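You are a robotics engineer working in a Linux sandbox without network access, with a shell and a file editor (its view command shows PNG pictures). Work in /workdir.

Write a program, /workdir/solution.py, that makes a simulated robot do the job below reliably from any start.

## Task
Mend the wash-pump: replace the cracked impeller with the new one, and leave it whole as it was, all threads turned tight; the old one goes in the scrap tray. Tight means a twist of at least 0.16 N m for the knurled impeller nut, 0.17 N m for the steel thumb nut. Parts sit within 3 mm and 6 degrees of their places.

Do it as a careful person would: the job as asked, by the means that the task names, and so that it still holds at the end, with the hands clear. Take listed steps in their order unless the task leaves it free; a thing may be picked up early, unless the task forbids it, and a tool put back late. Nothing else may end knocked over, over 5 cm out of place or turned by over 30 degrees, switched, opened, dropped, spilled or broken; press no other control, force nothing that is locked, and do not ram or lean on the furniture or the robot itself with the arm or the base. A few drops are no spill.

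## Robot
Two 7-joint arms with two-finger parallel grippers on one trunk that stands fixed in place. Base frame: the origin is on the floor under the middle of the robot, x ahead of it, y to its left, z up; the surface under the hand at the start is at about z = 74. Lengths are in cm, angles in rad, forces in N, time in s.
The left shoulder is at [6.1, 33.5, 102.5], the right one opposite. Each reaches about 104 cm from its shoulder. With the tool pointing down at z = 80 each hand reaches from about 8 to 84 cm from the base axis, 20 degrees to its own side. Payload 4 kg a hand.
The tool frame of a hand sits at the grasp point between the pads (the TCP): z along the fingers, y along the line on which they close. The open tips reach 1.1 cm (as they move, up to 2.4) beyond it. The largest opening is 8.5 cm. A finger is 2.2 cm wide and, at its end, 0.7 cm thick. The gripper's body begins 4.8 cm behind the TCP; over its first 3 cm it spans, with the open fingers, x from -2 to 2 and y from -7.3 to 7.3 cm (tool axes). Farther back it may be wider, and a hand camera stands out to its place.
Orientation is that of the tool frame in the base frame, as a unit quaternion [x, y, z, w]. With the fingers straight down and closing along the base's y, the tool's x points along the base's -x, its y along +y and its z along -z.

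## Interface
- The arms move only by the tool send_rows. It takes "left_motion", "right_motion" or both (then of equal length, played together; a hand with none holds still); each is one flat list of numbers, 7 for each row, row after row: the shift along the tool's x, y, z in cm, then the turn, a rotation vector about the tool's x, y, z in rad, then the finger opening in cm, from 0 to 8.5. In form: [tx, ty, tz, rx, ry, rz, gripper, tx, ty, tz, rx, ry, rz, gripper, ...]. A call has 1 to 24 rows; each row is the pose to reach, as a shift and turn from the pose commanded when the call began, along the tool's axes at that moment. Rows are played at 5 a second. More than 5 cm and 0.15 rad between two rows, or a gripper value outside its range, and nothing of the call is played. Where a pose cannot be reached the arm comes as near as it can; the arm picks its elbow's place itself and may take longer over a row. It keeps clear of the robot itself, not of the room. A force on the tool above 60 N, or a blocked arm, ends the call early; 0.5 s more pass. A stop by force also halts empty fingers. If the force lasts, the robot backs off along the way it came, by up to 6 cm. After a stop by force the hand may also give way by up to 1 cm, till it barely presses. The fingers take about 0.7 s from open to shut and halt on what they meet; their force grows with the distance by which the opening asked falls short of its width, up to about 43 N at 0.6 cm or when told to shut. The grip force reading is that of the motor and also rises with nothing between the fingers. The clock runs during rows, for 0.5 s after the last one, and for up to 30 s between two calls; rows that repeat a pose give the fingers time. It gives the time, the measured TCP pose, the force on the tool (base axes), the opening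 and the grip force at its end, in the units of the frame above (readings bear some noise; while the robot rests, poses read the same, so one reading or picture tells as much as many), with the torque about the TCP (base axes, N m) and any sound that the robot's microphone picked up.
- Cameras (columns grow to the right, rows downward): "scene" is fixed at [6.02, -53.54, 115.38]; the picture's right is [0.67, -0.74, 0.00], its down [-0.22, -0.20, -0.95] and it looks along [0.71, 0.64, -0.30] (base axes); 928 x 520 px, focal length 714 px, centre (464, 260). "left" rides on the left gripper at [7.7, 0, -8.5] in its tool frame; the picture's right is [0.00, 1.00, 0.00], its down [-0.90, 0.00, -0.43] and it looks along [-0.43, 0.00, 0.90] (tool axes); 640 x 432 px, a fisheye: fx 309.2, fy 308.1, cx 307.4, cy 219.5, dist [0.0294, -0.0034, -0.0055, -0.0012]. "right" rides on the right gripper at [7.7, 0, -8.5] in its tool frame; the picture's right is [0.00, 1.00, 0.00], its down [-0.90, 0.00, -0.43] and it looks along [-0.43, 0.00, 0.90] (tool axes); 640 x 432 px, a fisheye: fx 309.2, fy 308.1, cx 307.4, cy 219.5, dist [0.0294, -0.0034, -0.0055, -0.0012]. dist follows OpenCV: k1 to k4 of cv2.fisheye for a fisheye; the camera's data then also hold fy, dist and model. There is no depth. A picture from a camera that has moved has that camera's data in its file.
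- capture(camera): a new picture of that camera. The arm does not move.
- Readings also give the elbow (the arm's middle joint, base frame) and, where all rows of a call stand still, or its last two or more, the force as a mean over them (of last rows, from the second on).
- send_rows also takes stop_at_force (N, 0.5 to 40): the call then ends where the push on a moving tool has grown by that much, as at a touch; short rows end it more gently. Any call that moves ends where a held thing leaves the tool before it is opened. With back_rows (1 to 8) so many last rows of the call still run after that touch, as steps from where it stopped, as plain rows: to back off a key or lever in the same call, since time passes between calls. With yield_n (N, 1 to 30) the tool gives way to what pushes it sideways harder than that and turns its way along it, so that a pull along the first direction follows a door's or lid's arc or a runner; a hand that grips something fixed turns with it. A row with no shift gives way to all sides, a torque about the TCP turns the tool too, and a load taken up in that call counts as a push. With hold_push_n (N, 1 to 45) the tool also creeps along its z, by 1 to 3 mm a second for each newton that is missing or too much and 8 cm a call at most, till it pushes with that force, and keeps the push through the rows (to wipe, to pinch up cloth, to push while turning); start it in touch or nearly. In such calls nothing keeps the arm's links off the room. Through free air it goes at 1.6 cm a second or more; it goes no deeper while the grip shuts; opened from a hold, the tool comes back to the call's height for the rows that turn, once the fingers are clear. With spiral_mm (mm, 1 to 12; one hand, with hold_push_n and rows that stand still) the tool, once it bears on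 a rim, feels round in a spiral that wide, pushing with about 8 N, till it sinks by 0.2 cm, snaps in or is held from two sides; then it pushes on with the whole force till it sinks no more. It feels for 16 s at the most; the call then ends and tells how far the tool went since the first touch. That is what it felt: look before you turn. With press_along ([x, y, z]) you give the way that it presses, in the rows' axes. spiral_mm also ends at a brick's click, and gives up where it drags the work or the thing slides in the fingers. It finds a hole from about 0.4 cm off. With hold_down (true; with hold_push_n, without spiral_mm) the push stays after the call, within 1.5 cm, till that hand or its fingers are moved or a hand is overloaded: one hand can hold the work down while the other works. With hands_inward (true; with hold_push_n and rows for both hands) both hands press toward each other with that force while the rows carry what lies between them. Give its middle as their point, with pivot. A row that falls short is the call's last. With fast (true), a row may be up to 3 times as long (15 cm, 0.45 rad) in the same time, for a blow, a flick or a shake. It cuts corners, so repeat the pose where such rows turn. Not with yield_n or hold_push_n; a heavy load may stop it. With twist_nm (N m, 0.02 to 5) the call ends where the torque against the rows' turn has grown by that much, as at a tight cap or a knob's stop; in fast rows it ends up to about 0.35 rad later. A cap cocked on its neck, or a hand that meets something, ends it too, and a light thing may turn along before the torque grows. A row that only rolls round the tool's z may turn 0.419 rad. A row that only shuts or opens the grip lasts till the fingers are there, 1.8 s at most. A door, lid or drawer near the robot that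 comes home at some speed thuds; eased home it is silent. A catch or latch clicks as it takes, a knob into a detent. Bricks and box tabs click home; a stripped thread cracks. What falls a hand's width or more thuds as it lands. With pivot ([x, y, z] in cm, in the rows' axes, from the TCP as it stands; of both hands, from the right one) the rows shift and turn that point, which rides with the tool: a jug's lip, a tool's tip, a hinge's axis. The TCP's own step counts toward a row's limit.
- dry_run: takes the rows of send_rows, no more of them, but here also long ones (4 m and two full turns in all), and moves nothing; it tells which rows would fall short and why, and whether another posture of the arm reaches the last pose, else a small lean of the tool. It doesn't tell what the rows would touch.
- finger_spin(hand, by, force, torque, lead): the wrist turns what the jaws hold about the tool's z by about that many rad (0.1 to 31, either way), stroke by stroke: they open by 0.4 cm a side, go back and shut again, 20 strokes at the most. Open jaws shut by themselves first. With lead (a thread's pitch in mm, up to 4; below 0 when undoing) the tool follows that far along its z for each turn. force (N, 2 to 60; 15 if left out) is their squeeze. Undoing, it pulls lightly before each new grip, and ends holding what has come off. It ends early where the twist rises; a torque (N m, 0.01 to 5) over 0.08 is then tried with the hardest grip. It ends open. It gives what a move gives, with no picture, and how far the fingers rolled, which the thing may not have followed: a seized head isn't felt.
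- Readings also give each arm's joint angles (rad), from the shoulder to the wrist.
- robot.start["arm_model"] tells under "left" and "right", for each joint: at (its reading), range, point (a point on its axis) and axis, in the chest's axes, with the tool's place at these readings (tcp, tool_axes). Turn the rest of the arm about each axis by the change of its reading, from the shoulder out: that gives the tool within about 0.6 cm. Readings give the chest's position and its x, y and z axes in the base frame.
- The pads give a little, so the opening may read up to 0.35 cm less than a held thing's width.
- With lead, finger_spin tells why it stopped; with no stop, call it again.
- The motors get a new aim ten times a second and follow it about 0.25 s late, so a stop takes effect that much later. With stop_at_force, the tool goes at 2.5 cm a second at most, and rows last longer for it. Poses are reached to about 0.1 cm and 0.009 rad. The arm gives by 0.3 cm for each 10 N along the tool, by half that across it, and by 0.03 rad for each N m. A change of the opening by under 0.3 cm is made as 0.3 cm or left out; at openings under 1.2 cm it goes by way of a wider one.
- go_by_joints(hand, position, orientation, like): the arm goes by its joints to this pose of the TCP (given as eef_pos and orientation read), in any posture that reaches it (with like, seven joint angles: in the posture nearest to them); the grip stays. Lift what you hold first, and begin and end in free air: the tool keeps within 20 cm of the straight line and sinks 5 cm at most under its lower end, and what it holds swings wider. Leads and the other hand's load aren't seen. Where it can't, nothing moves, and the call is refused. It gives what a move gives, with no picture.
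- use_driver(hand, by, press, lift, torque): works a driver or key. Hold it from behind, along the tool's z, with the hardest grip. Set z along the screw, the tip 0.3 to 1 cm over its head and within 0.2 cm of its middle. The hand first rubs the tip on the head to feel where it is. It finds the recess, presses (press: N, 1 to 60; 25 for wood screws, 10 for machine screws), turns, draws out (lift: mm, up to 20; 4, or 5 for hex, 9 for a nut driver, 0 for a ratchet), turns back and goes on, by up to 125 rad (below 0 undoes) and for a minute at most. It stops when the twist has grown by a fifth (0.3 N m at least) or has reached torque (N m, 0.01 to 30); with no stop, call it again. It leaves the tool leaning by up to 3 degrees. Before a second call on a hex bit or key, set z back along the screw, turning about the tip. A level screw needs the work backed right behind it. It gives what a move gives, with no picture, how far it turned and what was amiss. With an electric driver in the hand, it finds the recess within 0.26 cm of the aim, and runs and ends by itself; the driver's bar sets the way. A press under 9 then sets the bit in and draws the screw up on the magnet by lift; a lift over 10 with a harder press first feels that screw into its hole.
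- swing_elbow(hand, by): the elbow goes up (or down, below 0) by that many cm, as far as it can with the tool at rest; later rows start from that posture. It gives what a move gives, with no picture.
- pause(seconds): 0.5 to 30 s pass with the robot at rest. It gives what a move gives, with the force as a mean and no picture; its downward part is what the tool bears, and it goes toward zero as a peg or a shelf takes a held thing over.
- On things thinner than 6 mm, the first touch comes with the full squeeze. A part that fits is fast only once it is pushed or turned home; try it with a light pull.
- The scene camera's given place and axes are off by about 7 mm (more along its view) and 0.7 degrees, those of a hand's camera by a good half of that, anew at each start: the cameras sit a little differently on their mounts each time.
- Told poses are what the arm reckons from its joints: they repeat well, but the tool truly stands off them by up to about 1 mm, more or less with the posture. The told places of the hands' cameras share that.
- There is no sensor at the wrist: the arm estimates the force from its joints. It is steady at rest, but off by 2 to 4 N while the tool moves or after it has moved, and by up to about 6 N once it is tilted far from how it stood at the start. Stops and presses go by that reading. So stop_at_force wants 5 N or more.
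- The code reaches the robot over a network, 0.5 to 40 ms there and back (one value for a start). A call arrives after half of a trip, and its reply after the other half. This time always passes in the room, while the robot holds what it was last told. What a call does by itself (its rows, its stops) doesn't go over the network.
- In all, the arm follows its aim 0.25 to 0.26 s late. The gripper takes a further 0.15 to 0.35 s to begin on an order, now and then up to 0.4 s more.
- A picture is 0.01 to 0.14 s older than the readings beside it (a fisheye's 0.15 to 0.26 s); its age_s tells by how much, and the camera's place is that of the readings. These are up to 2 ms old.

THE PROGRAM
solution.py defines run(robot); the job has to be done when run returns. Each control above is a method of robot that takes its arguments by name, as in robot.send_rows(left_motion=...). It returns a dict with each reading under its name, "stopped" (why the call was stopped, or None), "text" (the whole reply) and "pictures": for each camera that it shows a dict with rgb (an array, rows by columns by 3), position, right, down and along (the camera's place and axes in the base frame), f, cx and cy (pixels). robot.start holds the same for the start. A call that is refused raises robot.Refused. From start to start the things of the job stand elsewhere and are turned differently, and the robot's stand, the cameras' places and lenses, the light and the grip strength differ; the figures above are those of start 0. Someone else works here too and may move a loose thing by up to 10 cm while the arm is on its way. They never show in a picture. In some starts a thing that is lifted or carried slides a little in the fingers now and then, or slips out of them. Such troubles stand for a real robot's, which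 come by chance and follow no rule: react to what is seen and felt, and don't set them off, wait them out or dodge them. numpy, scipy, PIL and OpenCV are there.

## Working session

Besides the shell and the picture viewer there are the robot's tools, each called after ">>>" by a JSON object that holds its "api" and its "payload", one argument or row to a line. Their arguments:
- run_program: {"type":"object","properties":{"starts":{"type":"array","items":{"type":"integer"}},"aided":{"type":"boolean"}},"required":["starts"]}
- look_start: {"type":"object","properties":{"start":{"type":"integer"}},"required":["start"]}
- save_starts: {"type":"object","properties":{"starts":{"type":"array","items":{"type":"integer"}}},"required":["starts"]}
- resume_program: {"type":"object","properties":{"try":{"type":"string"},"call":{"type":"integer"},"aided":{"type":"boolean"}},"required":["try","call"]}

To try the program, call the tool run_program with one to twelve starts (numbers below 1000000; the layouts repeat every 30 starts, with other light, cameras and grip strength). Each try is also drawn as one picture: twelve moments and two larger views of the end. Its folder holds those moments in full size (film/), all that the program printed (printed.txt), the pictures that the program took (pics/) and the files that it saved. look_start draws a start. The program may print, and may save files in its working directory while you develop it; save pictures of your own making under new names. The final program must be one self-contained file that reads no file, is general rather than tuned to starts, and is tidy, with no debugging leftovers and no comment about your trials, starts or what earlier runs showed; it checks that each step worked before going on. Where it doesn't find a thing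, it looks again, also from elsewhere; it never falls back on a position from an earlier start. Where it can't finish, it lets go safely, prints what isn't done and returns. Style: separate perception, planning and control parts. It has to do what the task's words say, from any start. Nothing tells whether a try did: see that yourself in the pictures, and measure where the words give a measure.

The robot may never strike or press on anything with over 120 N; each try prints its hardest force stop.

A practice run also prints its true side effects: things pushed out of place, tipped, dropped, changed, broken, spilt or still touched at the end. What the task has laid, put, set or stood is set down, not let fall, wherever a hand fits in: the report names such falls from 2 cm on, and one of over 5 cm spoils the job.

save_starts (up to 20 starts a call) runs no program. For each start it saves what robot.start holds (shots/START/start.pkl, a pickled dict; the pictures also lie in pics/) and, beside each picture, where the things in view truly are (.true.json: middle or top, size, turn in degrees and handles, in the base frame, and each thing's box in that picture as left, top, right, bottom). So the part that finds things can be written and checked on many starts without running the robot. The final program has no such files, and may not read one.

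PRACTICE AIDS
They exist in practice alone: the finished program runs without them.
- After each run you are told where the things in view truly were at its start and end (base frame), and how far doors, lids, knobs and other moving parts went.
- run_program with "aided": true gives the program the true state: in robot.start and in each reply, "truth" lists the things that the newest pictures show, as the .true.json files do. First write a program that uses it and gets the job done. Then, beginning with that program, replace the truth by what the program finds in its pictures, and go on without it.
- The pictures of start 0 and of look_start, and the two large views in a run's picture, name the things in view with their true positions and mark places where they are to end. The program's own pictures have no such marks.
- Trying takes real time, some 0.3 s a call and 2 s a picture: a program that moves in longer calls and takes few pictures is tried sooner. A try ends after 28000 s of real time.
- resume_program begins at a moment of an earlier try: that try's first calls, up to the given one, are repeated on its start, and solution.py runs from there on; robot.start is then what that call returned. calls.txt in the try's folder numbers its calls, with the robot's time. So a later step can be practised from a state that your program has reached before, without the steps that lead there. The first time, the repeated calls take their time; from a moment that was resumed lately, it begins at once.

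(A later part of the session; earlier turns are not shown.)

```bash
cd /workdir; cat src/p0_head.py src/p1_geom.py src/p2_shapes.py
```

```text
import math
from dataclasses import dataclass, replace
from functools import cached_property, partial
from itertools import chain, product
from typing import NamedTuple

import cv2
import numpy as np
from scipy.spatial.transform import Rotation


class Mishap(Exception):
    """Something went wrong that another attempt may mend."""


class Failure(Exception):
    """The job cannot go on."""


# ----------------------------------------------------------------------------
# Geometry (cm, rad; base frame unless said otherwise)
# ----------------------------------------------------------------------------

UP = np.array([0.0, 0.0, 1.0])


def rotation(vector):
    return Rotation.from_rotvec(vector).as_matrix()


def rotation_vector(matrix):
    return Rotation.from_matrix(matrix).as_rotvec()


def heading(angle):
    return np.array([math.cos(angle), math.sin(angle), 0.0])


def bearing(vector):
    return math.atan2(vector[1], vector[0])


def flat_distance(a, b):
    return math.hypot(a[0] - b[0], a[1] - b[1])


def wrap(angle, period=2 * math.pi):
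    return (angle + period / 2) % period - period / 2


def at_height(point, z):
    return np.array([point[0], point[1], z], float)


def along(corners, count):
    """Evenly spaced points on the straight lines from corner to corner."""
    lengths = np.cumsum(np.linalg.norm(np.diff(corners, axis=0, prepend=corners[:1]), axis=1))
    marks = np.linspace(0, lengths[-1], count)
    return np.stack([np.interp(marks, lengths, column) for column in np.transpose(corners)], 1)


class Pose:
    """Where a thing's own frame stands."""

    def __init__(self, origin, axes):
        self.origin = np.array(origin, float)
        self.axes = np.array(axes, float)

    @classmethod
    def upright(cls, origin, yaw=0.0):
        return cls(origin, rotation(UP * yaw))

    @property
    def yaw(self):
        return bearing(self.axes[:, 0])

    @property
    def tilt(self):
        return math.acos(min(1.0, self.axes[2, 2]))

    @property
    def level(self):
        return self.tilt < 0.02

    def to_world(self, points):
        return np.asarray(points) @ self.axes.T + self.origin

    def to_own(self, points):
        return (np.asarray(points) - self.origin) @ self.axes

    def carrying(self, inner):
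        """The pose in the world of something that has the pose inner in this frame."""
        return Pose(self.to_world(inner.origin), self.axes @ inner.axes)

    def within(self, outer):
        return Pose(outer.to_own(self.origin), outer.axes.T @ self.axes)

    def nudged(self, step):
        return Pose(self.origin + step[:3], rotation(step[3:]) @ self.axes)


def finger_reach(opening):
    """How far the fingertips stand beyond the TCP."""
    return math.sqrt(5.72 ** 2 - (opening / 2 - 0.57) ** 2) - 3.33


# ----------------------------------------------------------------------------
# What the robot and the parts look like
# ----------------------------------------------------------------------------

TABLE = 74.0
SHOULDER = np.array([6.1, -33.5, 102.5])
CAMERA_PLACE = np.array([7.7, 0.0, -8.5])
CAMERA_AXES = np.array([[0.0, -0.902, -0.431], [1.0, 0.0, 0.0], [0.0, -0.431, 0.902]])
EDGE_STEP = 0.2


class Shape:
    """Edges to look for, and upright solids that hide them, in a thing's own frame."""

    def __init__(self):
        self.points = np.zeros((0, 3))
        self.tangents = np.zeros((0, 3))
        self.radii = np.zeros(0)
        self.depths = np.zeros(0)
        self.solids = np.zeros((0, 5))

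    @property
    def size(self):
        return len(self.points)

    def _add(self, points, tangents, radius=0.0, depth=0.0):
        self.points = np.vstack([self.points, points])
        self.tangents = np.vstack([self.tangents, np.broadcast_to(tangents, points.shape)])
        self.radii = np.concatenate([self.radii, np.full(len(points), radius)])
        self.depths = np.concatenate([self.depths, np.full(len(points), depth)])
        return self

    def circle(self, radius, z, at=(0, 0), depth=0.0, span=(-math.pi, math.pi)):
        """A level rim. Where a wall of that depth under it faces the eye, the wall's foot counts."""
        count = max(12, round(radius * (span[1] - span[0]) / EDGE_STEP))
        angles = span[0] + (np.arange(count) + 0.5) * (span[1] - span[0]) / count
        out = np.stack([np.cos(angles), np.sin(angles), 0 * angles], 1)
        return self._add(out * radius + at_height(at, z), np.cross(UP, out), depth=depth)

    def line(self, start, end, radius=0.0, depth=0.0):
        """A straight edge or, with a radius, one side of a round rod's outline."""
        run = np.subtract(end, start)
        count = max(2, round(np.linalg.norm(run) / EDGE_STEP))
        steps = (np.arange(count)[:, None] + 0.5) / count
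        return self._add(start + steps * run, run / np.linalg.norm(run), radius, depth)

    def arch(self, radius, x):
        """The upper half of a rim that stands on edge across x."""
        angles = np.linspace(0, math.pi, round(math.pi * radius / EDGE_STEP))
        out = np.stack([0 * angles, np.cos(angles), np.sin(angles)], 1)
        return self._add(out * radius + [x, 0, radius], np.cross([1, 0, 0], out))

    def polygon(self, corners, z, depth=0.0):
        for start, end in zip(corners, corners[1:] + corners[:1]):
            self.line((*start, z), (*end, z), depth=depth)
        return self

    def rod(self, start, end, radius):
        return self.line(start, end, radius).line(start, end, -radius)

    def solid(self, radius, bottom, top, at=(0, 0)):
        self.solids = np.vstack([self.solids, [at[0], at[1], radius, bottom, top]])
        return self

    def drum(self, radius, bottom, top, at=(0, 0)):
        """An upright cylinder with its top rim and sides."""
        self.circle(radius, top, at).rod(at_height(at, bottom), at_height(at, top), radius)
        return self.solid(radius, bottom, top, at)

    def add(self, other, origin=(0, 0, 0), yaw=0.0, edges=True):
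        pose = Pose.upright(origin, yaw)
        if edges:
            self.points = np.vstack([self.points, pose.to_world(other.points)])
            self.tangents = np.vstack([self.tangents, other.tangents @ pose.axes.T])
            self.radii = np.concatenate([self.radii, other.radii])
            self.depths = np.concatenate([self.depths, other.depths])
        for x, y, radius, bottom, top in other.solids:
            self.solid(radius, bottom + origin[2], top + origin[2], pose.to_world([x, y, 0]))
        return self

    def outline(self, eye):
        side = np.cross(self.tangents, self.points - eye)
        side *= (self.radii / (np.linalg.norm(side, axis=1) + 1e-9))[:, None]
        faces_eye = (np.cross(self.tangents, UP) * (eye - self.points)).sum(1) > 0
        return self.points + side - np.outer(self.depths * faces_eye, UP)

    def hidden(self, points, eye):
        ray = (eye - points)[:, None]
        start = points[:, None, :2] - self.solids[:, :2]
        rise = np.maximum(ray[..., 2], 1e-3)
        enter = np.maximum((self.solids[:, 3] - points[:, 2:]) / rise, 0)
        leave = (self.solids[:, 4] - points[:, 2:]) / rise
        closest = -(start * ray[..., :2]).sum(2) / ((ray[..., :2] ** 2).sum(2) + 1e-9)
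        closest = np.minimum(np.maximum(closest, enter), leave)
        miss = np.linalg.norm(start + closest[..., None] * ray[..., :2], axis=2)
        margin = np.minimum(0.08 * closest * rise, 0.15) - 0.04
        return ((leave > enter + 1e-3) & (miss < self.solids[:, 2] + margin)).any(1)

    def seen_from(self, eye):
        points = self.outline(eye)
        visible = ~self.hidden(points, eye)
        return points[visible], self.tangents[visible]


# The pump's own frame lies on the table under its shaft, with x toward the red arrow.
PLATE_TOP = 0.8
FLANGE_TOP = 7.6
PIN_TOP = 11.9
PIPE_TOP = 14.8
STUD_ANGLES = np.radians([60, 180, 300])
STUD_CIRCLE = 5.8
PLATE_CORNERS = [(-6.8, -7.8), (6.8, -7.8), (6.8, 7.8), (-6.8, 7.8)]
PUMP_RADIUS = 10.3
TRAY_CORNERS = [(-6.0, -5.0), (6.0, -5.0), (6.0, 5.0), (-6.0, 5.0)]
TRAY_HEIGHT = 2.8
TRAY_FLOOR = 0.4


def body_shape():
    shape = Shape().circle(7.2, FLANGE_TOP, depth=1.0).solid(7.2, 6.6, FLANGE_TOP).solid(4.5, 0.8, 6.6)
    shape.polygon(PLATE_CORNERS, PLATE_TOP, depth=0.3)
    shape.polygon([(4.2, -0.35), (5.38, -0.35), (5.38, -1.02), (6.8, 0), (5.38, 1.02), (5.38, 0.35),
                   (4.2, 0.35)], FLANGE_TOP)
    stud = Shape().drum(0.3, 10.3, PIN_TOP, (STUD_CIRCLE, 0)).solid(0.6, FLANGE_TOP, 9.6, (STUD_CIRCLE, 0))
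    for angle in STUD_ANGLES:
        shape.add(stud, yaw=angle)
    return shape.solid(0.4, FLANGE_TOP, PIN_TOP)


def cover_shape():
    shape = Shape().circle(1.8, 5.23).circle(1.43, 5.23).circle(3.35, 0.85, depth=0.7)
    shape.solid(1.8, 0, 5.23).solid(2.6, 0, 2.5).solid(3.1, 0, 1.5).rod((3.5, 0, 1.19), (6.0, 0, 1.19), 0.88)
    for x in (3.4, 4.2, 5.0, 5.8, 6.3):
        shape.solid(0.65, 0.8, 1.6, (x, 0))
    lug = Shape().circle(1.09, 0.6, (STUD_CIRCLE, 0), 0.6, (-2.2, 2.2))
    lug.line((3.5, -0.78, 0.6), (4.9, -0.78, 0.6), depth=0.6).line((4.9, 0.78, 0.6), (3.5, 0.78, 0.6), depth=0.6)
    lug.solid(0.75, 0, 0.6, (3.4, 0)).solid(0.75, 0, 0.6, (4.3, 0)).solid(1.05, 0, 0.6, (STUD_CIRCLE, 0))
    for angle in STUD_ANGLES:
        shape.add(lug, yaw=angle)
    return shape


def washer_shape(radius, bore, height, depth=0.0):
    return Shape().circle(radius, height, depth=depth).circle(bore, height).solid(radius, 0, height)


def impeller_shape():
    return Shape().circle(2.19, 0.4, depth=0.4).add(washer_shape(0.9, 0.45, 1.8))


def tray_shape():
    shape = Shape().polygon(TRAY_CORNERS, TRAY_HEIGHT, depth=TRAY_HEIGHT)
    return shape.polygon([(-5.7, -4.7), (5.7, -4.7), (5.7, 4.7), (-5.7, 4.7)], TRAY_HEIGHT)


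@dataclass(frozen=True)
class Kind:
    """What is known of a sort of part. Heights count from its foot."""

    name: str
    shape: Shape
    radius: float                   # of its footprint
    height: float
    width: float                    # where the fingers take it
    grip: float                     # height of the TCP when they do
    gap: float                      # finger opening that slips over it
    squeeze: float = 0.62           # by how much the opening asked falls short of its width
    ways: int = 24                  # from how many sides the fingers fit round it
    leans: tuple = tuple(np.arange(-7, 8) / 10)     # the pitches at which the hand may take it
    keyed: bool = False             # whether it goes back turned as it came off
    marks: Shape = None             # its round features, if it is not round as a whole
    yaws: tuple = (0.0,)            # how to turn them when looking for it
    contrast: float = 1.0           # how plainly its edges show
    lead: float = 0.0               # of its thread
    tight: float = 0.0              # twist that counts as tight, N m


THREAD_TURNS = 6.0
PIPE_MOUTH = Shape().circle(1.8, 5.23).circle(1.43, 5.23)
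THUMB_NUT = Kind("steel thumb nut", washer_shape(1.245, 0.31, 1.4), 1.25, 1.4, 2.49, 2.8, 3.25,
                 lead=0.1, tight=0.17)
COVER = Kind("cover", cover_shape(), 7.0, 5.2, 3.6, 5.7, 5.2, squeeze=1.1, keyed=True, marks=PIPE_MOUTH)
RING = Kind("diffuser ring", washer_shape(3.0, 1.43, 2.0), 3.0, 2.0, 6.0, 2.45, 7.2, ways=6, keyed=True)
IMPELLER_NUT = Kind("knurled impeller nut", washer_shape(1.2, 0.44, 1.3, depth=1.3), 1.2, 1.3, 2.38, 2.55, 3.35,
                    lead=0.125, tight=0.16)
COLLAR = Kind("thrust collar", washer_shape(1.08, 0.48, 0.8), 1.1, 0.8, 2.16, 2.5, 3.3)
IMPELLER = Kind("impeller", impeller_shape(), 2.2, 1.8, 1.8, 3.6, 2.9, squeeze=1.0)
PUMP = Kind("pump", body_shape(), PUMP_RADIUS, PIPE_TOP, 3.6, 14.83, 5.4, squeeze=2.0)


def upside_down(kind, shape, lean, **changes):
    """It is taken with the hand leaning back, so that tipping the hand forward turns it past its edge."""
    return replace(kind, shape=shape, leans=(lean,), **changes)


def on_its_side(kind, length):
    radius, end = kind.width / 2, length / 2
    shape = Shape().arch(radius, -end).arch(radius, end).rod((-end, 0, radius), (end, 0, radius), radius)
    return replace(kind, shape=shape, height=kind.width, grip=max(kind.grip, radius + 1.3), ways=2,
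                   leans=(-0.2, 0.0, 0.2), yaws=tuple(np.radians(range(0, 180, 20))), contrast=0.75)


# How else the parts can come to rest after a fall.
UPSETS = {
    THUMB_NUT: [upside_down(THUMB_NUT, washer_shape(0.865, 0.32, 1.4).circle(1.26, 1.05), -0.2, grip=2.55, contrast=0.8),
                on_its_side(THUMB_NUT, 1.0)],
    RING: [upside_down(RING, Shape().circle(3.0, 2.0).circle(2.4, 2.0).circle(1.43, 0.25), -0.7),
           on_its_side(RING, 2.0)],
    IMPELLER_NUT: [on_its_side(IMPELLER_NUT, 1.3)],
    COLLAR: [on_its_side(COLLAR, 0.8)],
    IMPELLER: [upside_down(IMPELLER, washer_shape(2.19, 0.45, 1.8), -0.6, width=4.38, grip=2.6, gap=5.6, contrast=0.9)]}


class Part:
    """One part, with its seat in the pump's frame and where it is now."""

    def __init__(self, kind, seat, fitted=True, name=None):
        self.lies = [kind, *UPSETS.get(kind, [])]
        self.kind = kind            # the one of its lies that it has now
        self.name = name or kind.name
        self.seat = np.array(seat, float)
        self.fitted = fitted
        self.turns = 0.0            # how far a nut is undone
        self.pose = None            # where it was last known to stand, when it is off the pump
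        self.astray = False         # whether it got there by mishap
        self.blocked = []           # the hand's yaws at which the fingers did not get down to it there
        self.missed = []            # the places where the fingers closed without finding it

    @property
    def upright(self):
        return self.kind is self.lies[0]

    @property
    def seated(self):
        return self.fitted and self.turns * self.kind.lead <= 0

    def covers(self, place):
        """Whether the part, as it stands, takes up this place on the table."""
        discs = np.vstack([self.kind.shape.solids[:, :3], [0.0, 0.0, min(self.kind.radius, 3.3)]])
        return (np.linalg.norm(discs[:, :2] - self.pose.to_own(place)[:2], axis=1) < discs[:, 2] + 0.5).any()

    @property
    def place(self):
        """Where its foot is in the pump's frame while it is on the pump."""
        return self.seat + UP * self.kind.lead * np.clip(self.turns, 0.0, THREAD_TURNS)
```

```bash
cd /workdir; cat src/p3_vision.py src/p4_find.py
```

```text
# ----------------------------------------------------------------------------
# Perception: pictures, and fitting a known shape to their edges
# ----------------------------------------------------------------------------

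class Mount:
    """How far the hand camera sits off its told place: shift and turn in its own axes."""

    SPREAD = np.array([0.4, 0.4, 0.4, 0.008, 0.008, 0.008])

    def __init__(self):
        self.error = np.zeros(6)


class View:
    """One picture of the hand camera."""

    def __init__(self, picture, opening, mount):
        self.mount = mount
        self.told = Pose(picture["position"], Rotation.from_matrix(
            np.array([picture["right"], picture["down"], picture["along"]]).T).as_matrix())
        self.focal = np.float32([picture["f"], picture["fy"]])
        self.centre = np.float32([picture["cx"], picture["cy"]])
        self.distortion = np.float32([*picture["dist"][::-1], 1.0])
        self.rgb = cv2.GaussianBlur(np.asarray(picture["rgb"], np.float32) / 255, (0, 0), 0.7)
        lab = cv2.cvtColor(self.rgb, cv2.COLOR_RGB2Lab) * np.float32([1, 1.5, 1.5])
        self.slope_u = cv2.Sobel(lab, -1, 1, 0, scale=1 / 8)
        self.slope_v = cv2.Sobel(lab, -1, 0, 1, scale=1 / 8)
        self.clear = self._clear_of_fingers(opening)

    @cached_property
    def grain(self):
        """Which way the edges run around each pixel, as the doubled angle of their normal."""
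        uu, vv, uv = ((a * b).sum(2) for a, b in ((self.slope_u,) * 2, (self.slope_v,) * 2,
                                                 (self.slope_u, self.slope_v)))
        field = np.dstack([uu - vv, 2 * uv]) * (self.clear / (uu + vv + 16))[..., None]
        return cv2.GaussianBlur(field, (0, 0), 1.2)

    def lens(self, rays):
        off_axis = np.hypot(rays[..., 0], rays[..., 1]) + 1e-9
        angle = np.minimum(np.arctan2(off_axis, rays[..., 2]), 1.5)
        bent = angle * np.polyval(self.distortion, angle ** 2)
        return rays[..., :2] * (bent / off_axis)[..., None] * self.focal + self.centre

    def _clear_of_fingers(self, opening):
        """Mask of the pixels that show the room."""
        mask = np.zeros(self.rgb.shape[:2], np.uint8)
        cv2.circle(mask, tuple(int(c) for c in self.centre), 335, 1, -1)
        mask[:3] = mask[-35:] = mask[:, :3] = mask[:, -3:] = 0
        inner, tip = opening / 2 - 0.35, finger_reach(opening) + 0.3
        for side in (-1, 1):
            for outline in ([(inner, tip), (inner + 1.5, tip), (inner + 2.0, -1.5), (inner, -1.5)],
                            [(inner, 0.0), (inner + 3.2, 0.0), (7.8, -4.5), (min(inner, 1.5), -4.5)]):
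                corners = np.array([(x, side * y, z) for y, z in outline for x in (-2.0, 1.5)])
                pixels = self.lens((corners - CAMERA_PLACE) @ CAMERA_AXES)
                cv2.fillConvexPoly(mask, cv2.convexHull(pixels.astype(np.int32)), 0)
        return mask.astype(np.float32)

    def camera(self, error=None):
        error = self.mount.error if error is None else error
        return Pose(self.told.to_world(error[:3]), self.told.axes @ rotation(error[3:]))

    def project(self, points, error=None):
        return self.lens(self.camera(error).to_own(points))

    @staticmethod
    def sample(image, pixels):
        """The image's values at a 2-D array of pixel places."""
        return cv2.remap(image, pixels.astype(np.float32), None, cv2.INTER_LINEAR)

    def shows(self, pixels):
        return self.sample(self.clear, pixels) > 0.99

    def nearest_edges(self, pixels, normals, reach):
        """Offset along each normal to the likeliest edge, and that edge's strength (0 to 1)."""
        offsets = np.arange(-reach - 1.0, reach + 1.25, 0.5)
        places = pixels[:, None] + offsets[None, :, None] * normals[:, None]
        du, dv = self.sample(self.slope_u, places), self.sample(self.slope_v, places)
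        nu, nv = normals[:, 0, None, None], normals[:, 1, None, None]
        across = ((du * nu + dv * nv) ** 2).sum(2)
        along = ((du * nv - dv * nu) ** 2).sum(2)
        slope = np.sqrt(np.maximum(across - along, 0))
        before, here, after = slope[:, :-2], slope[:, 1:-1], slope[:, 2:]
        strength = np.where((here > before) & (here >= after), here ** 2 / (here ** 2 + 9.0), 0)
        best = np.argmax(strength * here ** 0.25 * np.exp(-(offsets[1:-1] / reach) ** 2), axis=1)
        rows = np.arange(len(pixels))
        a, b, c = before[rows, best], here[rows, best], after[rows, best]
        between = np.clip(0.25 * (c - a) / np.maximum(2 * b - a - c, 1e-6), -0.25, 0.25)
        return offsets[1:-1][best] + between, strength[rows, best]


class Match:
    """A shape's visible edge points in one view, each paired with the picture's nearest edge."""

    def __init__(self, view, shape, pose, reach):
        self.view = view
        points, tangents = shape.seen_from(pose.to_own(view.camera().origin))
        pixels = view.project(pose.to_world(points))
        run = view.project(pose.to_world(points + 0.02 * tangents)) - pixels
        normals = run[:, ::-1] * [1, -1] / (np.linalg.norm(run, axis=1, keepdims=True) + 1e-9)
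        shown = view.shows(pixels[None])[0]
        self.points, self.pixels, self.normals = points[shown], pixels[shown], normals[shown]
        self.offsets = self.strength = np.zeros(0)
        if shown.any():
            self.offsets, self.strength = view.nearest_edges(self.pixels, self.normals, reach)

    def weights(self, scale):
        return self.strength / (1 + (self.offsets / scale) ** 2) ** 2

    def shift(self, pose, error=None):
        """How far the points move along their normals with another pose or mount."""
        moved = self.view.project(pose.to_world(self.points), error)
        return ((moved - self.pixels) * self.normals).sum(1)


ON_TABLE = np.array([3.0, 3.0, 0.0, 0.0, 0.0, 0.0])
TURNING = np.array([3.0, 3.0, 0.0, 0.0, 0.0, 0.3])
TIPPING = np.array([3.0, 3.0, 0.0, 0.2, 0.2, 0.3])
ON_SEAT = np.array([0.05, 0.05, 0.3, 0.0, 0.0, 0.0])
FREE = np.array([3.0, 3.0, 1.0, 0.2, 0.2, 0.3])


def fit_shape(views, shape, pose, freedom, reaches=(8, 5, 3, 2, 2), calibrate=False):
    """Moves pose (within freedom) till the shape's edges lie on those of the views.

    With calibrate the camera's mount is estimated too. Returns the pose and the
    share of the visible outline that the pictures confirm.
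    """
    mount = views[0].mount
    spread = np.concatenate([freedom, Mount.SPREAD * calibrate])
    free = np.flatnonzero(spread)
    for reach in reaches:
        normal = np.diag(1 / spread[free] ** 2)
        right = -np.concatenate([np.zeros(6), mount.error])[free] / spread[free] ** 2
        for view in views:
            match = Match(view, shape, pose, reach)
            probes = np.eye(12)[free] * 1e-3
            slopes = np.array([match.shift(pose.nudged(p[:6]), mount.error + p[6:]) for p in probes]) * 1e3
            weighted = slopes * match.weights(0.6 * reach)
            normal += weighted @ slopes.T
            right += weighted @ match.offsets
        step = np.zeros(12)
        step[free] = np.linalg.solve(normal, right)
        pose = pose.nudged(step[:6])
        mount.error = mount.error + step[6:]
    return pose, agreement(views, shape, pose)


def agreement(views, shape, pose):
    votes = np.concatenate([Match(view, shape, pose, 2).weights(1.8) for view in views])
    return votes.sum() / max(len(votes), 0.25 * len(views) * shape.size)


def evidence(view, shape, origins, axes, most_points):
    """A quick, lenient score of the shape at each of many origins."""
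    typical = Pose(origins.mean(0), axes)
    points, tangents = shape.seen_from(typical.to_own(view.camera().origin))
    pick = np.linspace(0, len(points) - 1, min(most_points, len(points))).astype(int)
    camera = view.camera()
    places = camera.to_own(origins).astype(np.float32)[:, None]
    turn = (axes.T @ camera.axes).astype(np.float32)
    rays = places + points[pick].astype(np.float32) @ turn
    pixels = view.lens(rays)
    run = view.lens(rays + 0.05 * tangents[pick].astype(np.float32) @ turn) - pixels
    du, dv = run[..., 0], run[..., 1]
    grain = view.sample(view.grain, pixels)
    return ((grain[..., 0] * (dv * dv - du * du) - grain[..., 1] * 2 * du * dv) / (du * du + dv * dv + 1e-9)).mean(1)


def likely_places(view, shape, centre, radius, count, axes=np.eye(3), most_points=36):
    """The best few origins for a shape with these axes within radius of centre."""
    step = max(0.01 * np.linalg.norm(view.camera().origin - centre), radius / 150)
    span = np.arange(-radius, radius + step, step)
    grid = centre + np.stack([*np.meshgrid(span, span, indexing="ij"), np.zeros((len(span),) * 2)], -1)
    score = np.array([evidence(view, shape, row, axes, most_points) for row in grid], np.float32)
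    peak = score >= cv2.dilate(score, np.ones((7, 7), np.uint8))
    return grid[peak][np.argsort(-score[peak])[:count]]


def likely_turns(view, shape, place, pivot, tilts, count):
    """The best few poses of a shape that has its point pivot where an upright one at place has it."""
    poses = [Pose(place + pivot - axes @ pivot, axes)
             for axes in (rotation(tilt) @ rotation(UP * yaw)
                          for tilt in tilts for yaw in np.arange(0, 2 * math.pi, 0.1))]
    scores = [evidence(view, shape, pose.origin[None], pose.axes, 250)[0] for pose in poses]
    return [poses[i] for i in np.argsort(scores)[::-1][:count]]


# ----------------------------------------------------------------------------
# Perception: finding the pump, the parts, the tray and the free table top
# ----------------------------------------------------------------------------

PUMP_SURE = 0.6
PUMP_KEPT = 0.5
PART_PLAIN = 0.7
PART_SURE = 0.55
PART_KEPT = 0.4
SEAT_SURE = 0.44
TRAY_SURE = 0.4
TRAY_KEPT = 0.28
UPRIGHT = [np.zeros(3)]
LEANING = UPRIGHT + [0.12 * heading(angle) for angle in np.radians(range(0, 360, 60))]


def best_fit(view, shape, guesses, freedom):
    fits = [fit_shape([view], shape, guess, freedom) for guess in guesses]
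    return max(fits, key=lambda fit: fit[1], default=(None, 0.0))


def find_pump(view, shape, centre, radius, covered):
    """The pump's pose if the view shows it within radius of centre, else None."""
    if covered:
        marks, pivot, tilts, freedom = Shape().add(PIPE_MOUTH, UP * 9.6), UP * PIPE_TOP, LEANING, FREE
    else:
        marks, pivot, tilts, freedom = Shape().circle(7.2, FLANGE_TOP, depth=1.0), UP, UPRIGHT, TURNING
    for place in likely_places(view, marks, at_height(centre, TABLE), radius, 2):
        pose, score = best_fit(view, shape, likely_turns(view, shape, place, pivot, tilts, 3), freedom)
        if score > PUMP_SURE:
            return pose
    return None


def refind(view, shape, pose, freedom):
    """The best fit of a shape that stands within a few centimetres of pose, turned about the same."""
    places = likely_places(view, shape, pose.origin, 3.0, 4, pose.axes, 200)
    return best_fit(view, shape, [Pose(place, pose.axes) for place in places], freedom)


def calibrate_on(views, shape, pose):
    """Fits the pump and the camera's mount to views from all sides. Returns the pose and its worst score."""
    fits = [(view, *refind(view, shape, pose, FREE)) for view in views]
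    sightings = [(view, alone) for view, alone, score in fits if score > PUMP_KEPT]
    if len(sightings) < 2:
        return pose, 0.0
    middles = [alone.to_world(UP * FLANGE_TOP)[:2] for _, alone in sightings]
    rise = np.mean([resting(alone).origin[2] - alone.origin[2] for _, alone in sightings])
    rows = [np.hstack([np.eye(2), -view.told.axes[:2]]) for view, _ in sightings]
    rows += [[0, 0, *views[0].told.axes[2]], 0.05 * np.eye(5)[2:]]
    solution = np.linalg.lstsq(np.vstack(rows), np.concatenate([*middles, [rise, 0, 0, 0]]), rcond=None)[0]
    views[0].mount.error = views[0].mount.error + [*solution[2:], 0, 0, 0]
    pose = sightings[0][1].nudged([*solution[:2] - middles[0], 0, 0, 0, 0])
    for reaches in ((8, 6, 4, 3), (3, 2, 2)):
        pose = fit_shape(views, shape, resting(pose), TIPPING, reaches, calibrate=True)[0]
    pose = fit_shape(views, shape, resting(pose), TURNING, (2, 2), calibrate=True)[0]
    return pose, min(agreement([view], shape, pose) for view in views)


def resting(pump):
    """The pump's pose with the lowest corner of its base plate on the table."""
    if pump.level:
        return Pose.upright(at_height(pump.origin, TABLE), pump.yaw)
    lowest = min(pump.to_world([*corner, 0.0])[2] for corner in PLATE_CORNERS)
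    return Pose(pump.origin + UP * (TABLE - lowest), pump.axes)


def part_freedom(kind):
    return TURNING if kind.marks or len(kind.yaws) > 1 else ON_TABLE


def fit_part(views, kind, pose, freedom=None):
    """Fits a part from a rough pose, again and again till it stays put."""
    for _ in range(5):
        before = pose
        pose, score = fit_shape(views, kind.shape, pose, part_freedom(kind) if freedom is None else freedom)
        if flat_distance(pose.origin, before.origin) < 0.15 and abs(wrap(pose.yaw - before.yaw)) < 0.015:
            break
    return pose, score / kind.contrast


def fit_fallen(views, kind, pose):
    """Fits a part that stands level on its floor, unless it fits clearly better askew or raised."""
    level = fit_part(views, kind, Pose.upright(pose.origin, pose.yaw))
    askew, score = fit_part(views, kind, pose, FREE)
    plausible = len(kind.yaws) == 1 and askew.tilt < 0.6 and -0.1 < askew.origin[2] - pose.origin[2] < 1.5
    return (askew, score - 0.05) if plausible and score > level[1] + 0.1 else level


def spot_part(view, kind, last, radius, possible):
    """The likely poses of a part within radius of its last pose and at that height, each with its score."""
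    fits = []
    for axes in (rotation(UP * (last.yaw + yaw)) for yaw in kind.yaws):
        places = likely_places(view, kind.marks or kind.shape, last.origin, radius, 20, axes)
        for place in [place for place in places if possible(view, place)][:4]:
            if kind.marks:
                guesses = likely_turns(view, kind.shape, place, UP * kind.height, LEANING, 2)
                fits.append(best_fit(view, kind.shape, guesses, TIPPING))
            else:
                fits.append(fit_shape([view], kind.shape, Pose(place, axes), part_freedom(kind)))
    return fits


def witnesses(views, place, possible):
    return [view for view in views if possible(view, place) and view.shows(view.project(place[None, None]))[0, 0]]


def find_part(views, kind, last, radius, possible):
    """The poses of a part that at least two views agree on, each with its score.

    A view counts for a place only if possible(view, place) holds.
    """
    fits = []
    for view in views:
        for pose, score in spot_part(view, kind, last, radius, possible):
            seeing = witnesses(views, pose.origin, possible) if score > PART_SURE * kind.contrast else []
            if len(seeing) > 1:
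                fits.append(fit_fallen(seeing, kind, Pose(at_height(pose.origin, last.origin[2]), pose.axes)))
    return [fit for fit in fits if fit[1] > PART_SURE]


CELL = 0.4
GRID = np.stack(np.meshgrid(np.arange(38, 104, CELL), np.arange(-78, 50, CELL), [TABLE], indexing="ij"), -1)[:, :, 0]


def disc(radius):
    return cv2.getStructuringElement(cv2.MORPH_ELLIPSE, (2 * round(radius / CELL) + 1,) * 2)


def cells_near(point, radius):
    return np.linalg.norm(GRID[..., :2] - point[:2], axis=2) < radius


def cell_of(points):
    cells = np.clip(np.round((points[..., :2] - GRID[0, 0, :2]) / CELL).astype(int), 0, np.array(GRID.shape[:2]) - 1)
    return cells[..., 0], cells[..., 1]


def distance_to_box(pose, corner):
    """Per cell, the distance to the level rectangle that has this corner in the pose's frame."""
    return np.linalg.norm(np.maximum(abs(pose.to_own(GRID)[..., :2]) - corner, 0), axis=2)


def tints(view, height):
    """Per cell of the grid: is it shown, its brightness, and its red over green and green over blue."""
    pixels = view.project(GRID + UP * height)
    light = np.log(view.sample(view.rgb, pixels) + 0.03)
    return view.shows(pixels), light[..., 1], light[..., :2] - light[..., 1:]


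def find_tray(view):
    """The red tray's pose if the view shows it, else None."""
    shown, light, tint = tints(view, TRAY_HEIGHT / 2)
    red = shown & (tint[..., 0] - np.maximum(tint[..., 1], 0) > 0.2) & (light + tint[..., 0] > -1.5)
    red = cv2.morphologyEx(red.astype(np.uint8), cv2.MORPH_CLOSE, disc(0.8))
    count, labels, stats, _ = cv2.connectedComponentsWithStats(cv2.morphologyEx(red, cv2.MORPH_OPEN, disc(1.2)))
    guesses = []
    for label in range(1, count):
        if 50 < stats[label, cv2.CC_STAT_AREA] * CELL ** 2 < 220:
            middle, _, angle = cv2.minAreaRect(GRID[labels == label][:, :2].astype(np.float32))
            guesses += [Pose.upright(at_height(middle, TABLE), math.radians(angle + turn)) for turn in (0, 90)]
    pose, score = best_fit(view, tray_shape(), guesses, TURNING)
    return pose if score > TRAY_SURE else None


def bare_wood(view, around):
    """The cells where the view shows the bare top of the table that the point around lies on."""
    shown, light, tint = tints(view, 0.0)
    sample = shown & cells_near(around, 28) & (GRID[..., 0] > around[0] - 8) & (tint.sum(2) > 0.2)
    if sample.sum() < 500:
        return np.zeros(shown.shape, bool)
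    wood = np.median(tint[sample], axis=0)
    depth = tint @ wood / (wood @ wood)
    hue = tint @ [wood[1], -wood[0]] / np.linalg.norm(wood)
    step = cv2.morphologyEx(depth.astype(np.float32), cv2.MORPH_GRADIENT, np.ones((3, 3), np.uint8))
    bare = shown & (abs(depth - 1) < 0.5) & (abs(hue) < 0.12) & (step < 0.2)
    bare &= light > np.median(light[sample]) - 0.9
    count, labels = cv2.connectedComponents(cv2.morphologyEx(bare.astype(np.uint8), cv2.MORPH_OPEN, disc(1.6)))
    return np.isin(labels, [label for label in range(1, count) if (sample & (labels == label)).sum() > 300])


class TableMap:
    """Per cell, how far the table's edge and the nearest foreign thing are."""

    def __init__(self, views, around, known):
        """known lists (place, radius) of the job's own things, which are no clutter."""
        votes = np.sum([bare_wood(view, around) for view in views], axis=0)
        chances = np.sum([view.shows(view.project(GRID)) for view in views], axis=0)
        cells = np.argwhere((votes >= 2) & (votes > 0.5 * chances))[:, ::-1]
        top = np.zeros(votes.shape, np.uint8)
        cv2.fillConvexPoly(top, cv2.convexHull(np.vstack([cells, cells + [0, len(top)]]).astype(np.int32)), 1)
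        explained = np.any([votes > 0] + [cells_near(place, radius) for place, radius in known], axis=0)
        clutter = cv2.morphologyEx(top * ~explained, cv2.MORPH_OPEN, disc(3.2))
        self.to_edge = cv2.distanceTransform(top, cv2.DIST_L2, 5) * CELL
        self.to_clutter = np.minimum(cv2.distanceTransform(1 - clutter, cv2.DIST_L2, 5) * CELL, 99)
        self.clutter = GRID[::5, ::5][clutter[::5, ::5] > 0]
```

```bash
cd /workdir; cat src/p5_plan.py
```

```text
# ----------------------------------------------------------------------------
# Planning: reach, clearance, and where things are put down
# ----------------------------------------------------------------------------

WRIST_BACK = 31.0           # from the TCP to the wrist
ARM_LENGTH = 72.5           # from the shoulder to the wrist, not quite stretched
PUMP_REACH = 62.5           # the pump's shaft stands no farther from the shoulder while it is worked on
PART_REACH = 70.5
ROLL_RANGE = 2.7            # to either side of the middle yaw
FINGERTIP = 2.33
BITE = 1.3
HAND_RADIUS = 11.5
HOVER = 4.6                 # the hand looks at a part from this far above its grasp point
WIDE_OPEN = 8.5
CRUISE = 3.3                # a part is carried this far over the bare table
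TIGHT = 1.2                 # by so much the gaps between berths may shrink where room is short
TIPPING_PITCH = 1.32        # with the TCP at this height, the hand just clears the table
TIPPING_HEIGHT = 3.1
ROW_TURN = 0.14


class Stance:
    """The tool's orientation: straight down, rolled to yaw, then leant by a level rotation vector."""

    def __init__(self, yaw, lean=(0.0, 0.0, 0.0), shy=False):
        self.yaw = yaw
        self.lean = np.array(lean, float)
        self.shy = shy              # whether only a corner of the fingertips takes the part, to keep off the pump

    @classmethod
    def pitched(cls, yaw, pitch):
        """Leant with both fingertips level, the camera going up; down for a pitch below 0."""
        return cls(yaw, np.cross(UP, heading(yaw)) * pitch)

    @property
    def axes(self):
        return rotation(self.lean) @ rotation(UP * self.yaw) @ np.diag([-1.0, 1.0, -1.0])

    @property
    def slant(self):
        return float(np.linalg.norm(self.lean))

    def turned(self, angle):
        return Stance(self.yaw + angle, rotation(UP * angle) @ self.lean)

    def toward(self, other, share):
        return Stance(self.yaw + (other.yaw - self.yaw) * share, self.lean + (other.lean - self.lean) * share)

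    def turn_to(self, other):
        return abs(other.yaw - self.yaw) + np.linalg.norm(other.lean - self.lean)

    def reaches(self, point):
        return np.linalg.norm(point - WRIST_BACK * self.axes[:, 2] - SHOULDER) <= ARM_LENGTH


def outward(point):
    return heading(bearing(point - SHOULDER))


def middle_yaw(point):
    """The tool's yaw at this point when the wrist's roll joint is in the middle of its range."""
    return bearing(point - SHOULDER) - 2.95


def usable_yaw(yaw, point):
    return middle_yaw(point) + wrap(yaw - middle_yaw(point))


def camera_outward(point):
    """The yaw at which the camera points away from the shoulder."""
    return usable_yaw(bearing(point - SHOULDER) + math.pi, point)


def upright_stances(point):
    return [Stance(yaw) for yaw in middle_yaw(point) + np.linspace(-2.4, 2.4, 21)]


def stroke_start(point, way):
    """The stance from which the wrist turns a nut farthest; way is 1 to tighten, -1 to undo."""
    return Stance(middle_yaw(point) + way * ROLL_RANGE)


def drawn_in(point, good):
    """The point, moved level toward the shoulder till good(point) holds."""
    places = (point - outward(point) * distance for distance in np.arange(0.0, 30.0, 0.5))
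    return next(filter(good, places), point)


def hand_spheres(opening):
    """The hand as points (tool frame) with the radius that each keeps clear above itself."""
    half = [(0.0, opening / 2 + 0.4, finger_reach(opening), 1.2), (0.0, opening / 2 + 1.6, -1.5, 1.6),
            (0.0, opening / 4 + 4.4, -4.0, 1.8), (0.0, 1.6, -4.8, 2.1), (0.0, 4.0, -7.8, 2.4), (-4.3, 0.7, -8.5, 1.3)]
    trunk = [(0.0, 0.0, z, 4.2) for z in (-10.4, -15.0, -20.0, -25.0)]
    return np.array(half + [(x, -y, z, r) for x, y, z, r in half] + trunk + [(7.7, 0.0, -6.0, 3.5)])


def clearance(tcp, stance, opening, obstacles):
    """The least level gap between the hand and the obstacles (x, y, radius, top) that rise to it."""
    spheres = hand_spheres(opening)
    places = Pose(tcp, stance.axes).to_world(spheres[:, :3])
    gaps = np.linalg.norm(places[:, None, :2] - obstacles[:, :2], axis=2) - spheres[:, 3:] - obstacles[:, 2]
    lowest = places[:, 2:] - spheres[:, 3:] * math.sin(stance.slant)
    return np.where(lowest < obstacles[:, 3] + 0.4, gaps, 99.0).min()


def merit(tcp, stance, opening, obstacles, near):
    """How well a stance suits at this place: room round the hand, reach, and little turning from the yaw near."""
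    strain = max(abs(stance.yaw - middle_yaw(tcp)) - 2.5, 0) + 4 * (not stance.reaches(tcp + UP * HOVER))
    room = clearance(tcp, stance, opening, obstacles)
    return min(5 * room, room, 1.5) - 5 * strain - 0.1 * abs(stance.yaw - near)


def grasp_point(part_pose, kind, stance):
    """Where the TCP goes to take the part. Leaning fingers reach past its axis, and no deeper than upright ones."""
    tips = kind.grip - FINGERTIP
    height = tips + 1.1 * math.sin(stance.slant) + BITE * math.cos(stance.slant)
    point = part_pose.to_world(UP * height) - (FINGERTIP - BITE) * stance.axes[:, 2]
    return point + stance.shy * (0.7 * stance.axes[:, 0] + UP * min((kind.height - tips) / 2, 0.45))


class Bench:
    """What stands where."""

    def __init__(self):
        self.thumb_nuts = [Part(THUMB_NUT, STUD_CIRCLE * heading(angle) + UP * 10.2, name=f"thumb nut {number}")
                           for number, angle in enumerate(STUD_ANGLES, 1)]
        self.cover = Part(COVER, UP * 9.6)
        self.ring = Part(RING, UP * 7.6)
        self.impeller_nut = Part(IMPELLER_NUT, UP * 10.5)
        self.collar = Part(COLLAR, UP * 9.7)
        self.old_impeller = Part(IMPELLER, UP * 7.9, name="cracked impeller")
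        self.new_impeller = Part(IMPELLER, UP * 7.9, fitted=False, name="new impeller")
        self.kept = [*self.thumb_nuts, self.cover, self.ring, self.impeller_nut, self.collar]
        self.parts = [*self.kept, self.old_impeller, self.new_impeller]
        self.pump = None
        self.tray = None
        self.table = None
        self.berths = {}            # the places kept free for the parts that come off
        self.spoilt = []            # (place, radius) where a part could not be put down

    @property
    def closed(self):
        return all(part.seated for part in (self.cover, *self.thumb_nuts))

    def pump_shape(self):
        """The pump as it is now. Parts that have play on it only hide things."""
        shape = body_shape()
        for part in self.parts:
            if part.fitted:
                firm = (part.kind.lead > 0 and part.seated) or (part is self.cover and self.closed)
                shape.add(part.kind.shape, part.place, edges=firm)
        return shape

    def seat_of(self, part):
        return self.pump.carrying(Pose.upright(part.place))

    def loose(self, but=None):
        return [part for part in self.parts if part.pose is not None and part is not but]

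    def obstacles(self, but=None, pump=True, clutter=True):
        """Upright cylinders (x, y, radius, top) round all that stands on the table."""
        bodies = [(part.pose, [(0, 0, part.kind.radius, min(part.kind.height, 2.1)),
                               (0, 0, min(part.kind.radius, 3.0), part.kind.height)]) for part in self.loose(but)]
        bodies.append((self.tray, [(x, y, 0.3, TRAY_HEIGHT) for x, y in along(TRAY_CORNERS + TRAY_CORNERS[:1], 45)]))
        if pump:
            drums = [(x, y, 0.3, PLATE_TOP) for x, y in along(PLATE_CORNERS + PLATE_CORNERS[:1], 59)]
            drums += [(0, 0, 7.2, FLANGE_TOP), (0, 0, 3.0, 9.7), (0, 0, 1.3, PIN_TOP)]
            for nut in self.thumb_nuts:
                drums += [(*nut.seat[:2], 1.1, 10.2), (*nut.seat[:2], 1.3 if nut.fitted else 0.4, PIN_TOP)]
            if self.cover.fitted:
                drums += [(0, 0, 3.4, 11.2), (0, 0, 2.7, 12.2), (0, 0, 1.9, PIPE_TOP), (4.2, 0, 1.1, 11.8), (5.9, 0, 1.1, 11.8)]
            bodies.append((self.pump, drums))
        things = [np.insert(pose.to_world([x, y, top]), 2, radius)
                  for pose, drums in bodies if pose is not None for x, y, radius, top in drums]
        if clutter and self.table is not None:
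            things += [(x, y, 1.0, TABLE + 27) for x, y, _ in self.table.clutter]
        return np.array(things + [(0, 0, 0, TABLE)])

    def highest_along(self, start, end, radius, pump=True):
        """The top of the tallest thing that comes within radius of the way."""
        things = self.obstacles(pump=pump, clutter=False)
        way = np.linspace(start[:2], end[:2], 30)
        gaps = np.linalg.norm(way[:, None] - things[:, :2], axis=2).min(0) - things[:, 2]
        return max([TABLE, *things[gaps < radius, 3]])

    def room_to_turn(self, point):
        return self.table is None or point[2] > TABLE + 27 or self.table.to_clutter[cell_of(point)] > HAND_RADIUS

    def could_stand(self, part, view, place):
        """Whether the view could show the part at this place on the table, the pump's base plate or its flange."""
        x, y, z = self.pump.to_own(place)
        over_plate = (np.abs([x, y]) < PLATE_CORNERS[2]).all()
        if place[2] < TABLE + 0.1:
            borne = min(self.table.to_edge[cell_of(place)], self.table.to_clutter[cell_of(place)]) > 0
            borne &= not (over_plate and self.pump.level)
            borne &= abs(max(abs(self.tray.to_own(place)[:2]) - TRAY_CORNERS[2]) + 0.3) > 1.1
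        else:
            borne = over_plate if z < 1.0 else part.kind.width / 2 < math.hypot(x, y) < 7.2
        if not borne or any(other.covers(place) for other in self.loose(part)):
            return False
        top = self.pump.to_own(place + UP * part.kind.height)
        return not self.pump_shape().hidden(top[None], self.pump.to_own(view.camera().origin))[0]

    def carry_way(self, kind, grip, ends, stances):
        """The hand's poses, row by row, on the way where a fall would do least harm: low, and over bare table."""
        shares = np.linspace(0, 1, 80)
        body = np.vstack([hand_spheres(kind.width), [*grip.origin, kind.radius]])
        offsets = np.array([body[:, :3] @ stances[0].toward(stances[1], share).axes.T for share in shares])
        hang = body[:, 3] * math.sin(max(stance.slant for stance in stances)) - offsets[..., 2]
        things = self.obstacles(clutter=False)

        def profile(corners):
            way = along([at_height(corner, 0.0) for corner in corners], len(shares))
            run = np.linalg.norm(way[1] - way[0])
            places = way[:, None] + offsets
            gaps = np.linalg.norm(places[:, :, None, :2] - things[:, :2], axis=3) - body[:, 3:] - things[:, 2]
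            lowest = (np.where(gaps < 0.9, things[:, 3] + 0.6, 0).max(2).clip(TABLE + CRUISE) + hang).max(1)
            ramps = 3.0 * run * np.maximum(abs(np.arange(len(way))[:, None] - np.arange(len(way))) - 1, 0)
            way[:, 2] = (lowest - ramps).max(1)
            fall = (way[:, 2] - hang[:, -1] - TABLE) / PIN_TOP
            astray = (gaps[:, -1].min(1) < 0.3) | (self.table.to_edge[cell_of(way)] < 4.0)
            barred = (self.table.to_clutter[cell_of(places)] < body[:, 3] + 0.5).any(1)
            barred |= [not stances[0].toward(stances[1], share).reaches(point) for share, point in zip(shares, way)]
            return way, run * (0.1 + fall ** 2 + 5 * fall * astray + 30 * barred).sum()

        detours = [[self.pump.origin + radius * heading(angle)] for radius in (10.0, 14.0)
                   for angle in np.radians(range(0, 360, 20))]
        way = min((profile([ends[0], *detour, ends[1]]) for detour in [[], *detours]), key=lambda plan: plan[1])[0]
        turn = 1.5 / ROW_TURN * stances[0].turn_to(stances[1]) + 1e-6
        corners = np.column_stack([np.vstack([ends[0], way, ends[1]]), turn * np.array([0, *shares, 1])])
        count = math.ceil(np.linalg.norm(np.diff(corners, axis=0), axis=1).sum() / 1.5)
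        return [Pose(row[:3], stances[0].toward(stances[1], row[3] / turn).axes) for row in along(corners, count + 1)[1:]]

    def ways_to_take(self, part):
        """The stances in which the hand gets down to the part without meeting the pump."""
        kind, pose = part.kind, self.seat_of(part) if part.fitted else part.pose
        yaws = [usable_yaw(pose.yaw + 2 * math.pi * way / kind.ways, pose.origin) for way in range(kind.ways)]
        if part.fitted:
            return [Stance(yaw) for yaw in yaws]
        things = self.obstacles(but=part, clutter=False)
        pump = np.vstack([things[things[:, 3] > max(pose.origin[2], TABLE + 6.0) + 0.5], things[-1]])
        stances = [Stance.pitched(yaw, pitch) for yaw in yaws for pitch in kind.leans]
        points = {stance: grasp_point(pose, kind, stance) for stance in stances + [Stance(yaw, shy=True) for yaw in yaws]}
        return [stance for stance, point in points.items()
                if stance.reaches(point + UP * HOVER)
                and clearance(point + UP * 0.6 * stance.shy, stance, kind.gap, pump) > -0.1]

    def taking_stance(self, part, near, berth):
        """How to take the part so that the hand need not turn on its way: upright, unless it cannot get there so."""
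        kind, pose = part.kind, self.seat_of(part) if part.fitted else part.pose
        here, there = self.obstacles(but=part, pump=not part.fitted), self.obstacles(but=part)
        here = np.vstack([here[here[:, 3] > pose.origin[2] + 0.1], here[-1]])

        def score(stance):
            point = grasp_point(pose, kind, stance)
            total = merit(point, stance, kind.gap, here, near) - (2.4 + 2 * stance.slant) * (stance.slant > 0)
            total -= 4 * stance.shy + 2 * sum(abs(wrap(stance.yaw - yaw, math.pi)) < 0.4 for yaw in part.blocked)
            if berth is not None:
                return min(total, merit(point + berth - pose.origin, stance, kind.gap, there, near))
            on_pump = stance.yaw + (self.pump.yaw - pose.yaw) * kind.keyed
            return total - 5 * max(abs(wrap(on_pump - middle_yaw(self.pump.origin))) - 2.5, 0)

        stances = self.ways_to_take(part)
        if not stances:
            raise Failure(f"the {part.name} lies where the hand cannot get at it")
        return max(stances, key=score)

    def strays(self):
        """The parts that have gone astray and that the hand can get at now."""
        return (part for part in self.kept if part.astray and len(part.blocked) < 2 and self.ways_to_take(part))

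    def leaving_stance(self, kind, grip, stances, place, near):
        """The best of these stances to put the held part down at a place."""
        things = self.obstacles()
        return max(stances, key=lambda stance: merit(place - stance.axes @ grip.origin, stance, kind.gap, things, near))

    def fitting_stance(self, part, load, stance):
        """How to hold a part over its seat, if it has the pose load at this stance."""
        seat = self.seat_of(part)
        if stance.slant < 0.02:
            stance = Stance(stance.yaw)
        if part.kind.keyed:
            yaw = usable_yaw(stance.yaw + seat.yaw - load.yaw, seat.origin)
        else:
            yaw = np.clip(stance.yaw, middle_yaw(seat.origin) - 2.5, middle_yaw(seat.origin) + 2.5)
        return stance.turned(yaw - stance.yaw)

    def pump_stance(self, place):
        """How to take the pump by its inlet pipe: the farther out it is carried, the more the tool leans outward.

        That brings the arm's own weight nearer to the shoulder, which could not bear both otherwise.
        """
        ends = (self.pump.origin, place)
        farthest = max(ends, key=lambda end: flat_distance(end, SHOULDER))
        slant = np.interp(flat_distance(farthest, SHOULDER), (58.0, 69.0), (0.4, 0.9))
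        return Stance.pitched(camera_outward(farthest), slant)

    def scrap_stance(self, grip, near):
        """Where in the tray the held impeller is put, and with what stance: it leans only to reach a far tray."""
        spot = at_height(self.tray.origin - 1.6 * outward(self.tray.origin), TABLE + TRAY_FLOOR)
        for pitch in np.arange(0.0, 1.2, 0.02):
            leaning = Stance.pitched(camera_outward(spot), pitch)
            if leaning.reaches(spot - leaning.axes @ grip.origin + UP * HOVER):
                break
        stances = [leaning] if pitch else upright_stances(spot)
        return spot, self.leaving_stance(IMPELLER, grip, stances, spot, near)

    def in_tray(self, point):
        return (abs(self.tray.to_own(point)[:2]) < TRAY_CORNERS[2]).all()

    def free_places(self, part, pump, berths, keep_off=(), slack=0.0):
        """The places where the part can stand, those near its seat and clear of the table's edge first."""
        radius = part.kind.radius
        fits = (self.table.to_edge > min(radius + 2.0, 6.0) - slack / 2) & (self.table.to_clutter > max(radius + 2.0, 7.0))
        fits &= cells_near(SHOULDER, PART_REACH) & ~cells_near(pump.origin, max(12.5, radius + 8.5))
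        fits &= distance_to_box(pump, PLATE_CORNERS[2]) > max(radius + 1.5, 3.5) - slack / 2
        fits &= distance_to_box(self.tray, TRAY_CORNERS[2]) > max(radius + 1.5, 4.0) - slack / 2
        for other in self.parts:
            place = berths.get(other) if other.pose is None else other.pose.origin
            if other is not part and place is not None:
                fits &= ~cells_near(place, radius + other.kind.radius + 2.5 - slack)
        for place, distance in keep_off:
            fits &= ~cells_near(place, distance)
        from_seat = np.linalg.norm(GRID[..., :2] - pump.to_world(part.seat)[:2], axis=2)
        cost = from_seat - 1.2 * np.minimum(self.table.to_edge, radius + 6.0)
        return GRID[fits][np.argsort(cost[fits])]

    def berth_for(self, part):
        """Where to put a part down: if possible with room round the hand, and off the berths kept for the others."""
        choices = [self.free_places(part, self.pump, berths, self.spoilt, slack)
                   for berths, slack in product((self.berths, {}), (0.0, TIGHT))]
        things = self.obstacles(but=part)
        roomy = (place for place in chain(*choices[:2]) if any(
            clearance(place + UP * part.kind.grip, stance, part.kind.gap, things) > 0.5 for stance in upright_stances(place)))
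        for place in chain(roomy, *choices):
            return place
        raise Failure(f"there is no room for the {part.name}")

    def tipping_place(self, part):
        """A free place, and a nearly level stance there with room behind it. It points aslant, to keep the wrist bent."""
        things = self.obstacles()
        for place, aslant in product(self.free_places(part, self.pump, {}, self.spoilt, TIGHT), (0.9, -0.9, 0.6, -0.6)):
            stance = Stance.pitched(camera_outward(place) + aslant, TIPPING_PITCH)
            if self.table.to_edge[cell_of(place)] > 5.0 and all(
                    clearance(place + UP * TIPPING_HEIGHT, way, part.kind.gap, things) > 0.5
                    for way in (stance, Stance(stance.yaw))):
                return place, stance
        raise Failure(f"there is no room to turn the {part.name} over")

    def lay_out(self, pump, slack=TIGHT):
        """A berth for each part that comes off, or None if they do not all find one with up to that slack."""
        for tried in sorted({0.0, slack}):
            berths = {}
            for part in sorted(self.kept, key=lambda part: -part.kind.radius):
                places = self.free_places(part, pump, berths, slack=tried)
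                if not len(places):
                    break
                berths[part] = places[0]
            else:
                return berths
        return None

    def pump_places(self, reach, slack):
        """The cells within reach where the pump can stand."""
        fits = cells_near(SHOULDER, reach) & (self.table.to_edge > 8.0 - slack)
        for corner in PLATE_CORNERS:
            sideways = self.pump.axes @ [*corner, 0] * [0, 1, 0]
            fits &= self.table.to_edge[cell_of(GRID + sideways)] > 0.9 - slack
        fits &= self.table.to_clutter > 14.0 - slack
        fits &= distance_to_box(self.tray, TRAY_CORNERS[2]) > PUMP_RADIUS + 1.0 - slack
        if self.new_impeller.pose is not None:
            around = Pose.upright(self.new_impeller.pose.origin, self.pump.yaw)
            fits &= ~cells_near(around.origin, 13.2 - slack) & (distance_to_box(around, PLATE_CORNERS[2]) > 4.5 - slack)
        if not self.pump.level:
            raised_side = self.pump.origin - 5.5 * heading(bearing(self.pump.axes[:, 2]))
            fits &= ~cells_near(raised_side, 15.0 - slack)
        return fits

    def nearest_first(self, cells):
        return sorted(GRID[::2, ::3][cells[::2, ::3]], key=lambda place: flat_distance(place, self.pump.origin))

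    def pump_stands_well(self):
        return (self.pump.level and self.pump_places(PUMP_REACH + 1.2, 1.5)[cell_of(self.pump.origin)]
                and self.lay_out(self.pump) is not None)

    def choose_work_place(self):
        """The nearest place for the pump that leaves room for all its parts, if possible with some to spare."""
        for slack, shifts in ((0.0, (0.0, -1.5, 1.5)), (0.8, (0.0, -1.0, 1.0)), (TIGHT, (0.0,))):
            for place in self.nearest_first(self.pump_places(PUMP_REACH + slack / 2, slack)):
                if all(self.lay_out(Pose.upright(place + [0, shift, 0], self.pump.yaw), slack) for shift in shifts):
                    return place
        return None

    def choose_side_place(self):
        """Any place for the pump that frees what it stands on."""
        for slack in (0.0, 1.0, 2.0, 3.0):
            places = self.nearest_first(self.pump_places(PART_REACH, slack))
            if places:
                return places[0]
        return None

    def choose_spare_berth(self):
        """A place for the new impeller from where it leaves the pump a work place."""
        spare, pose = self.new_impeller, self.new_impeller.pose
        spare.pose = None
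        place, berths = self.choose_work_place(), []
        if place is not None:
            pump = Pose.upright(place, self.pump.yaw)
            berths = self.free_places(spare, pump, self.lay_out(pump), [(place, 15.0), (self.pump.origin, 13.0)], TIGHT)
        spare.pose = pose
        return next(iter(berths), None)
```

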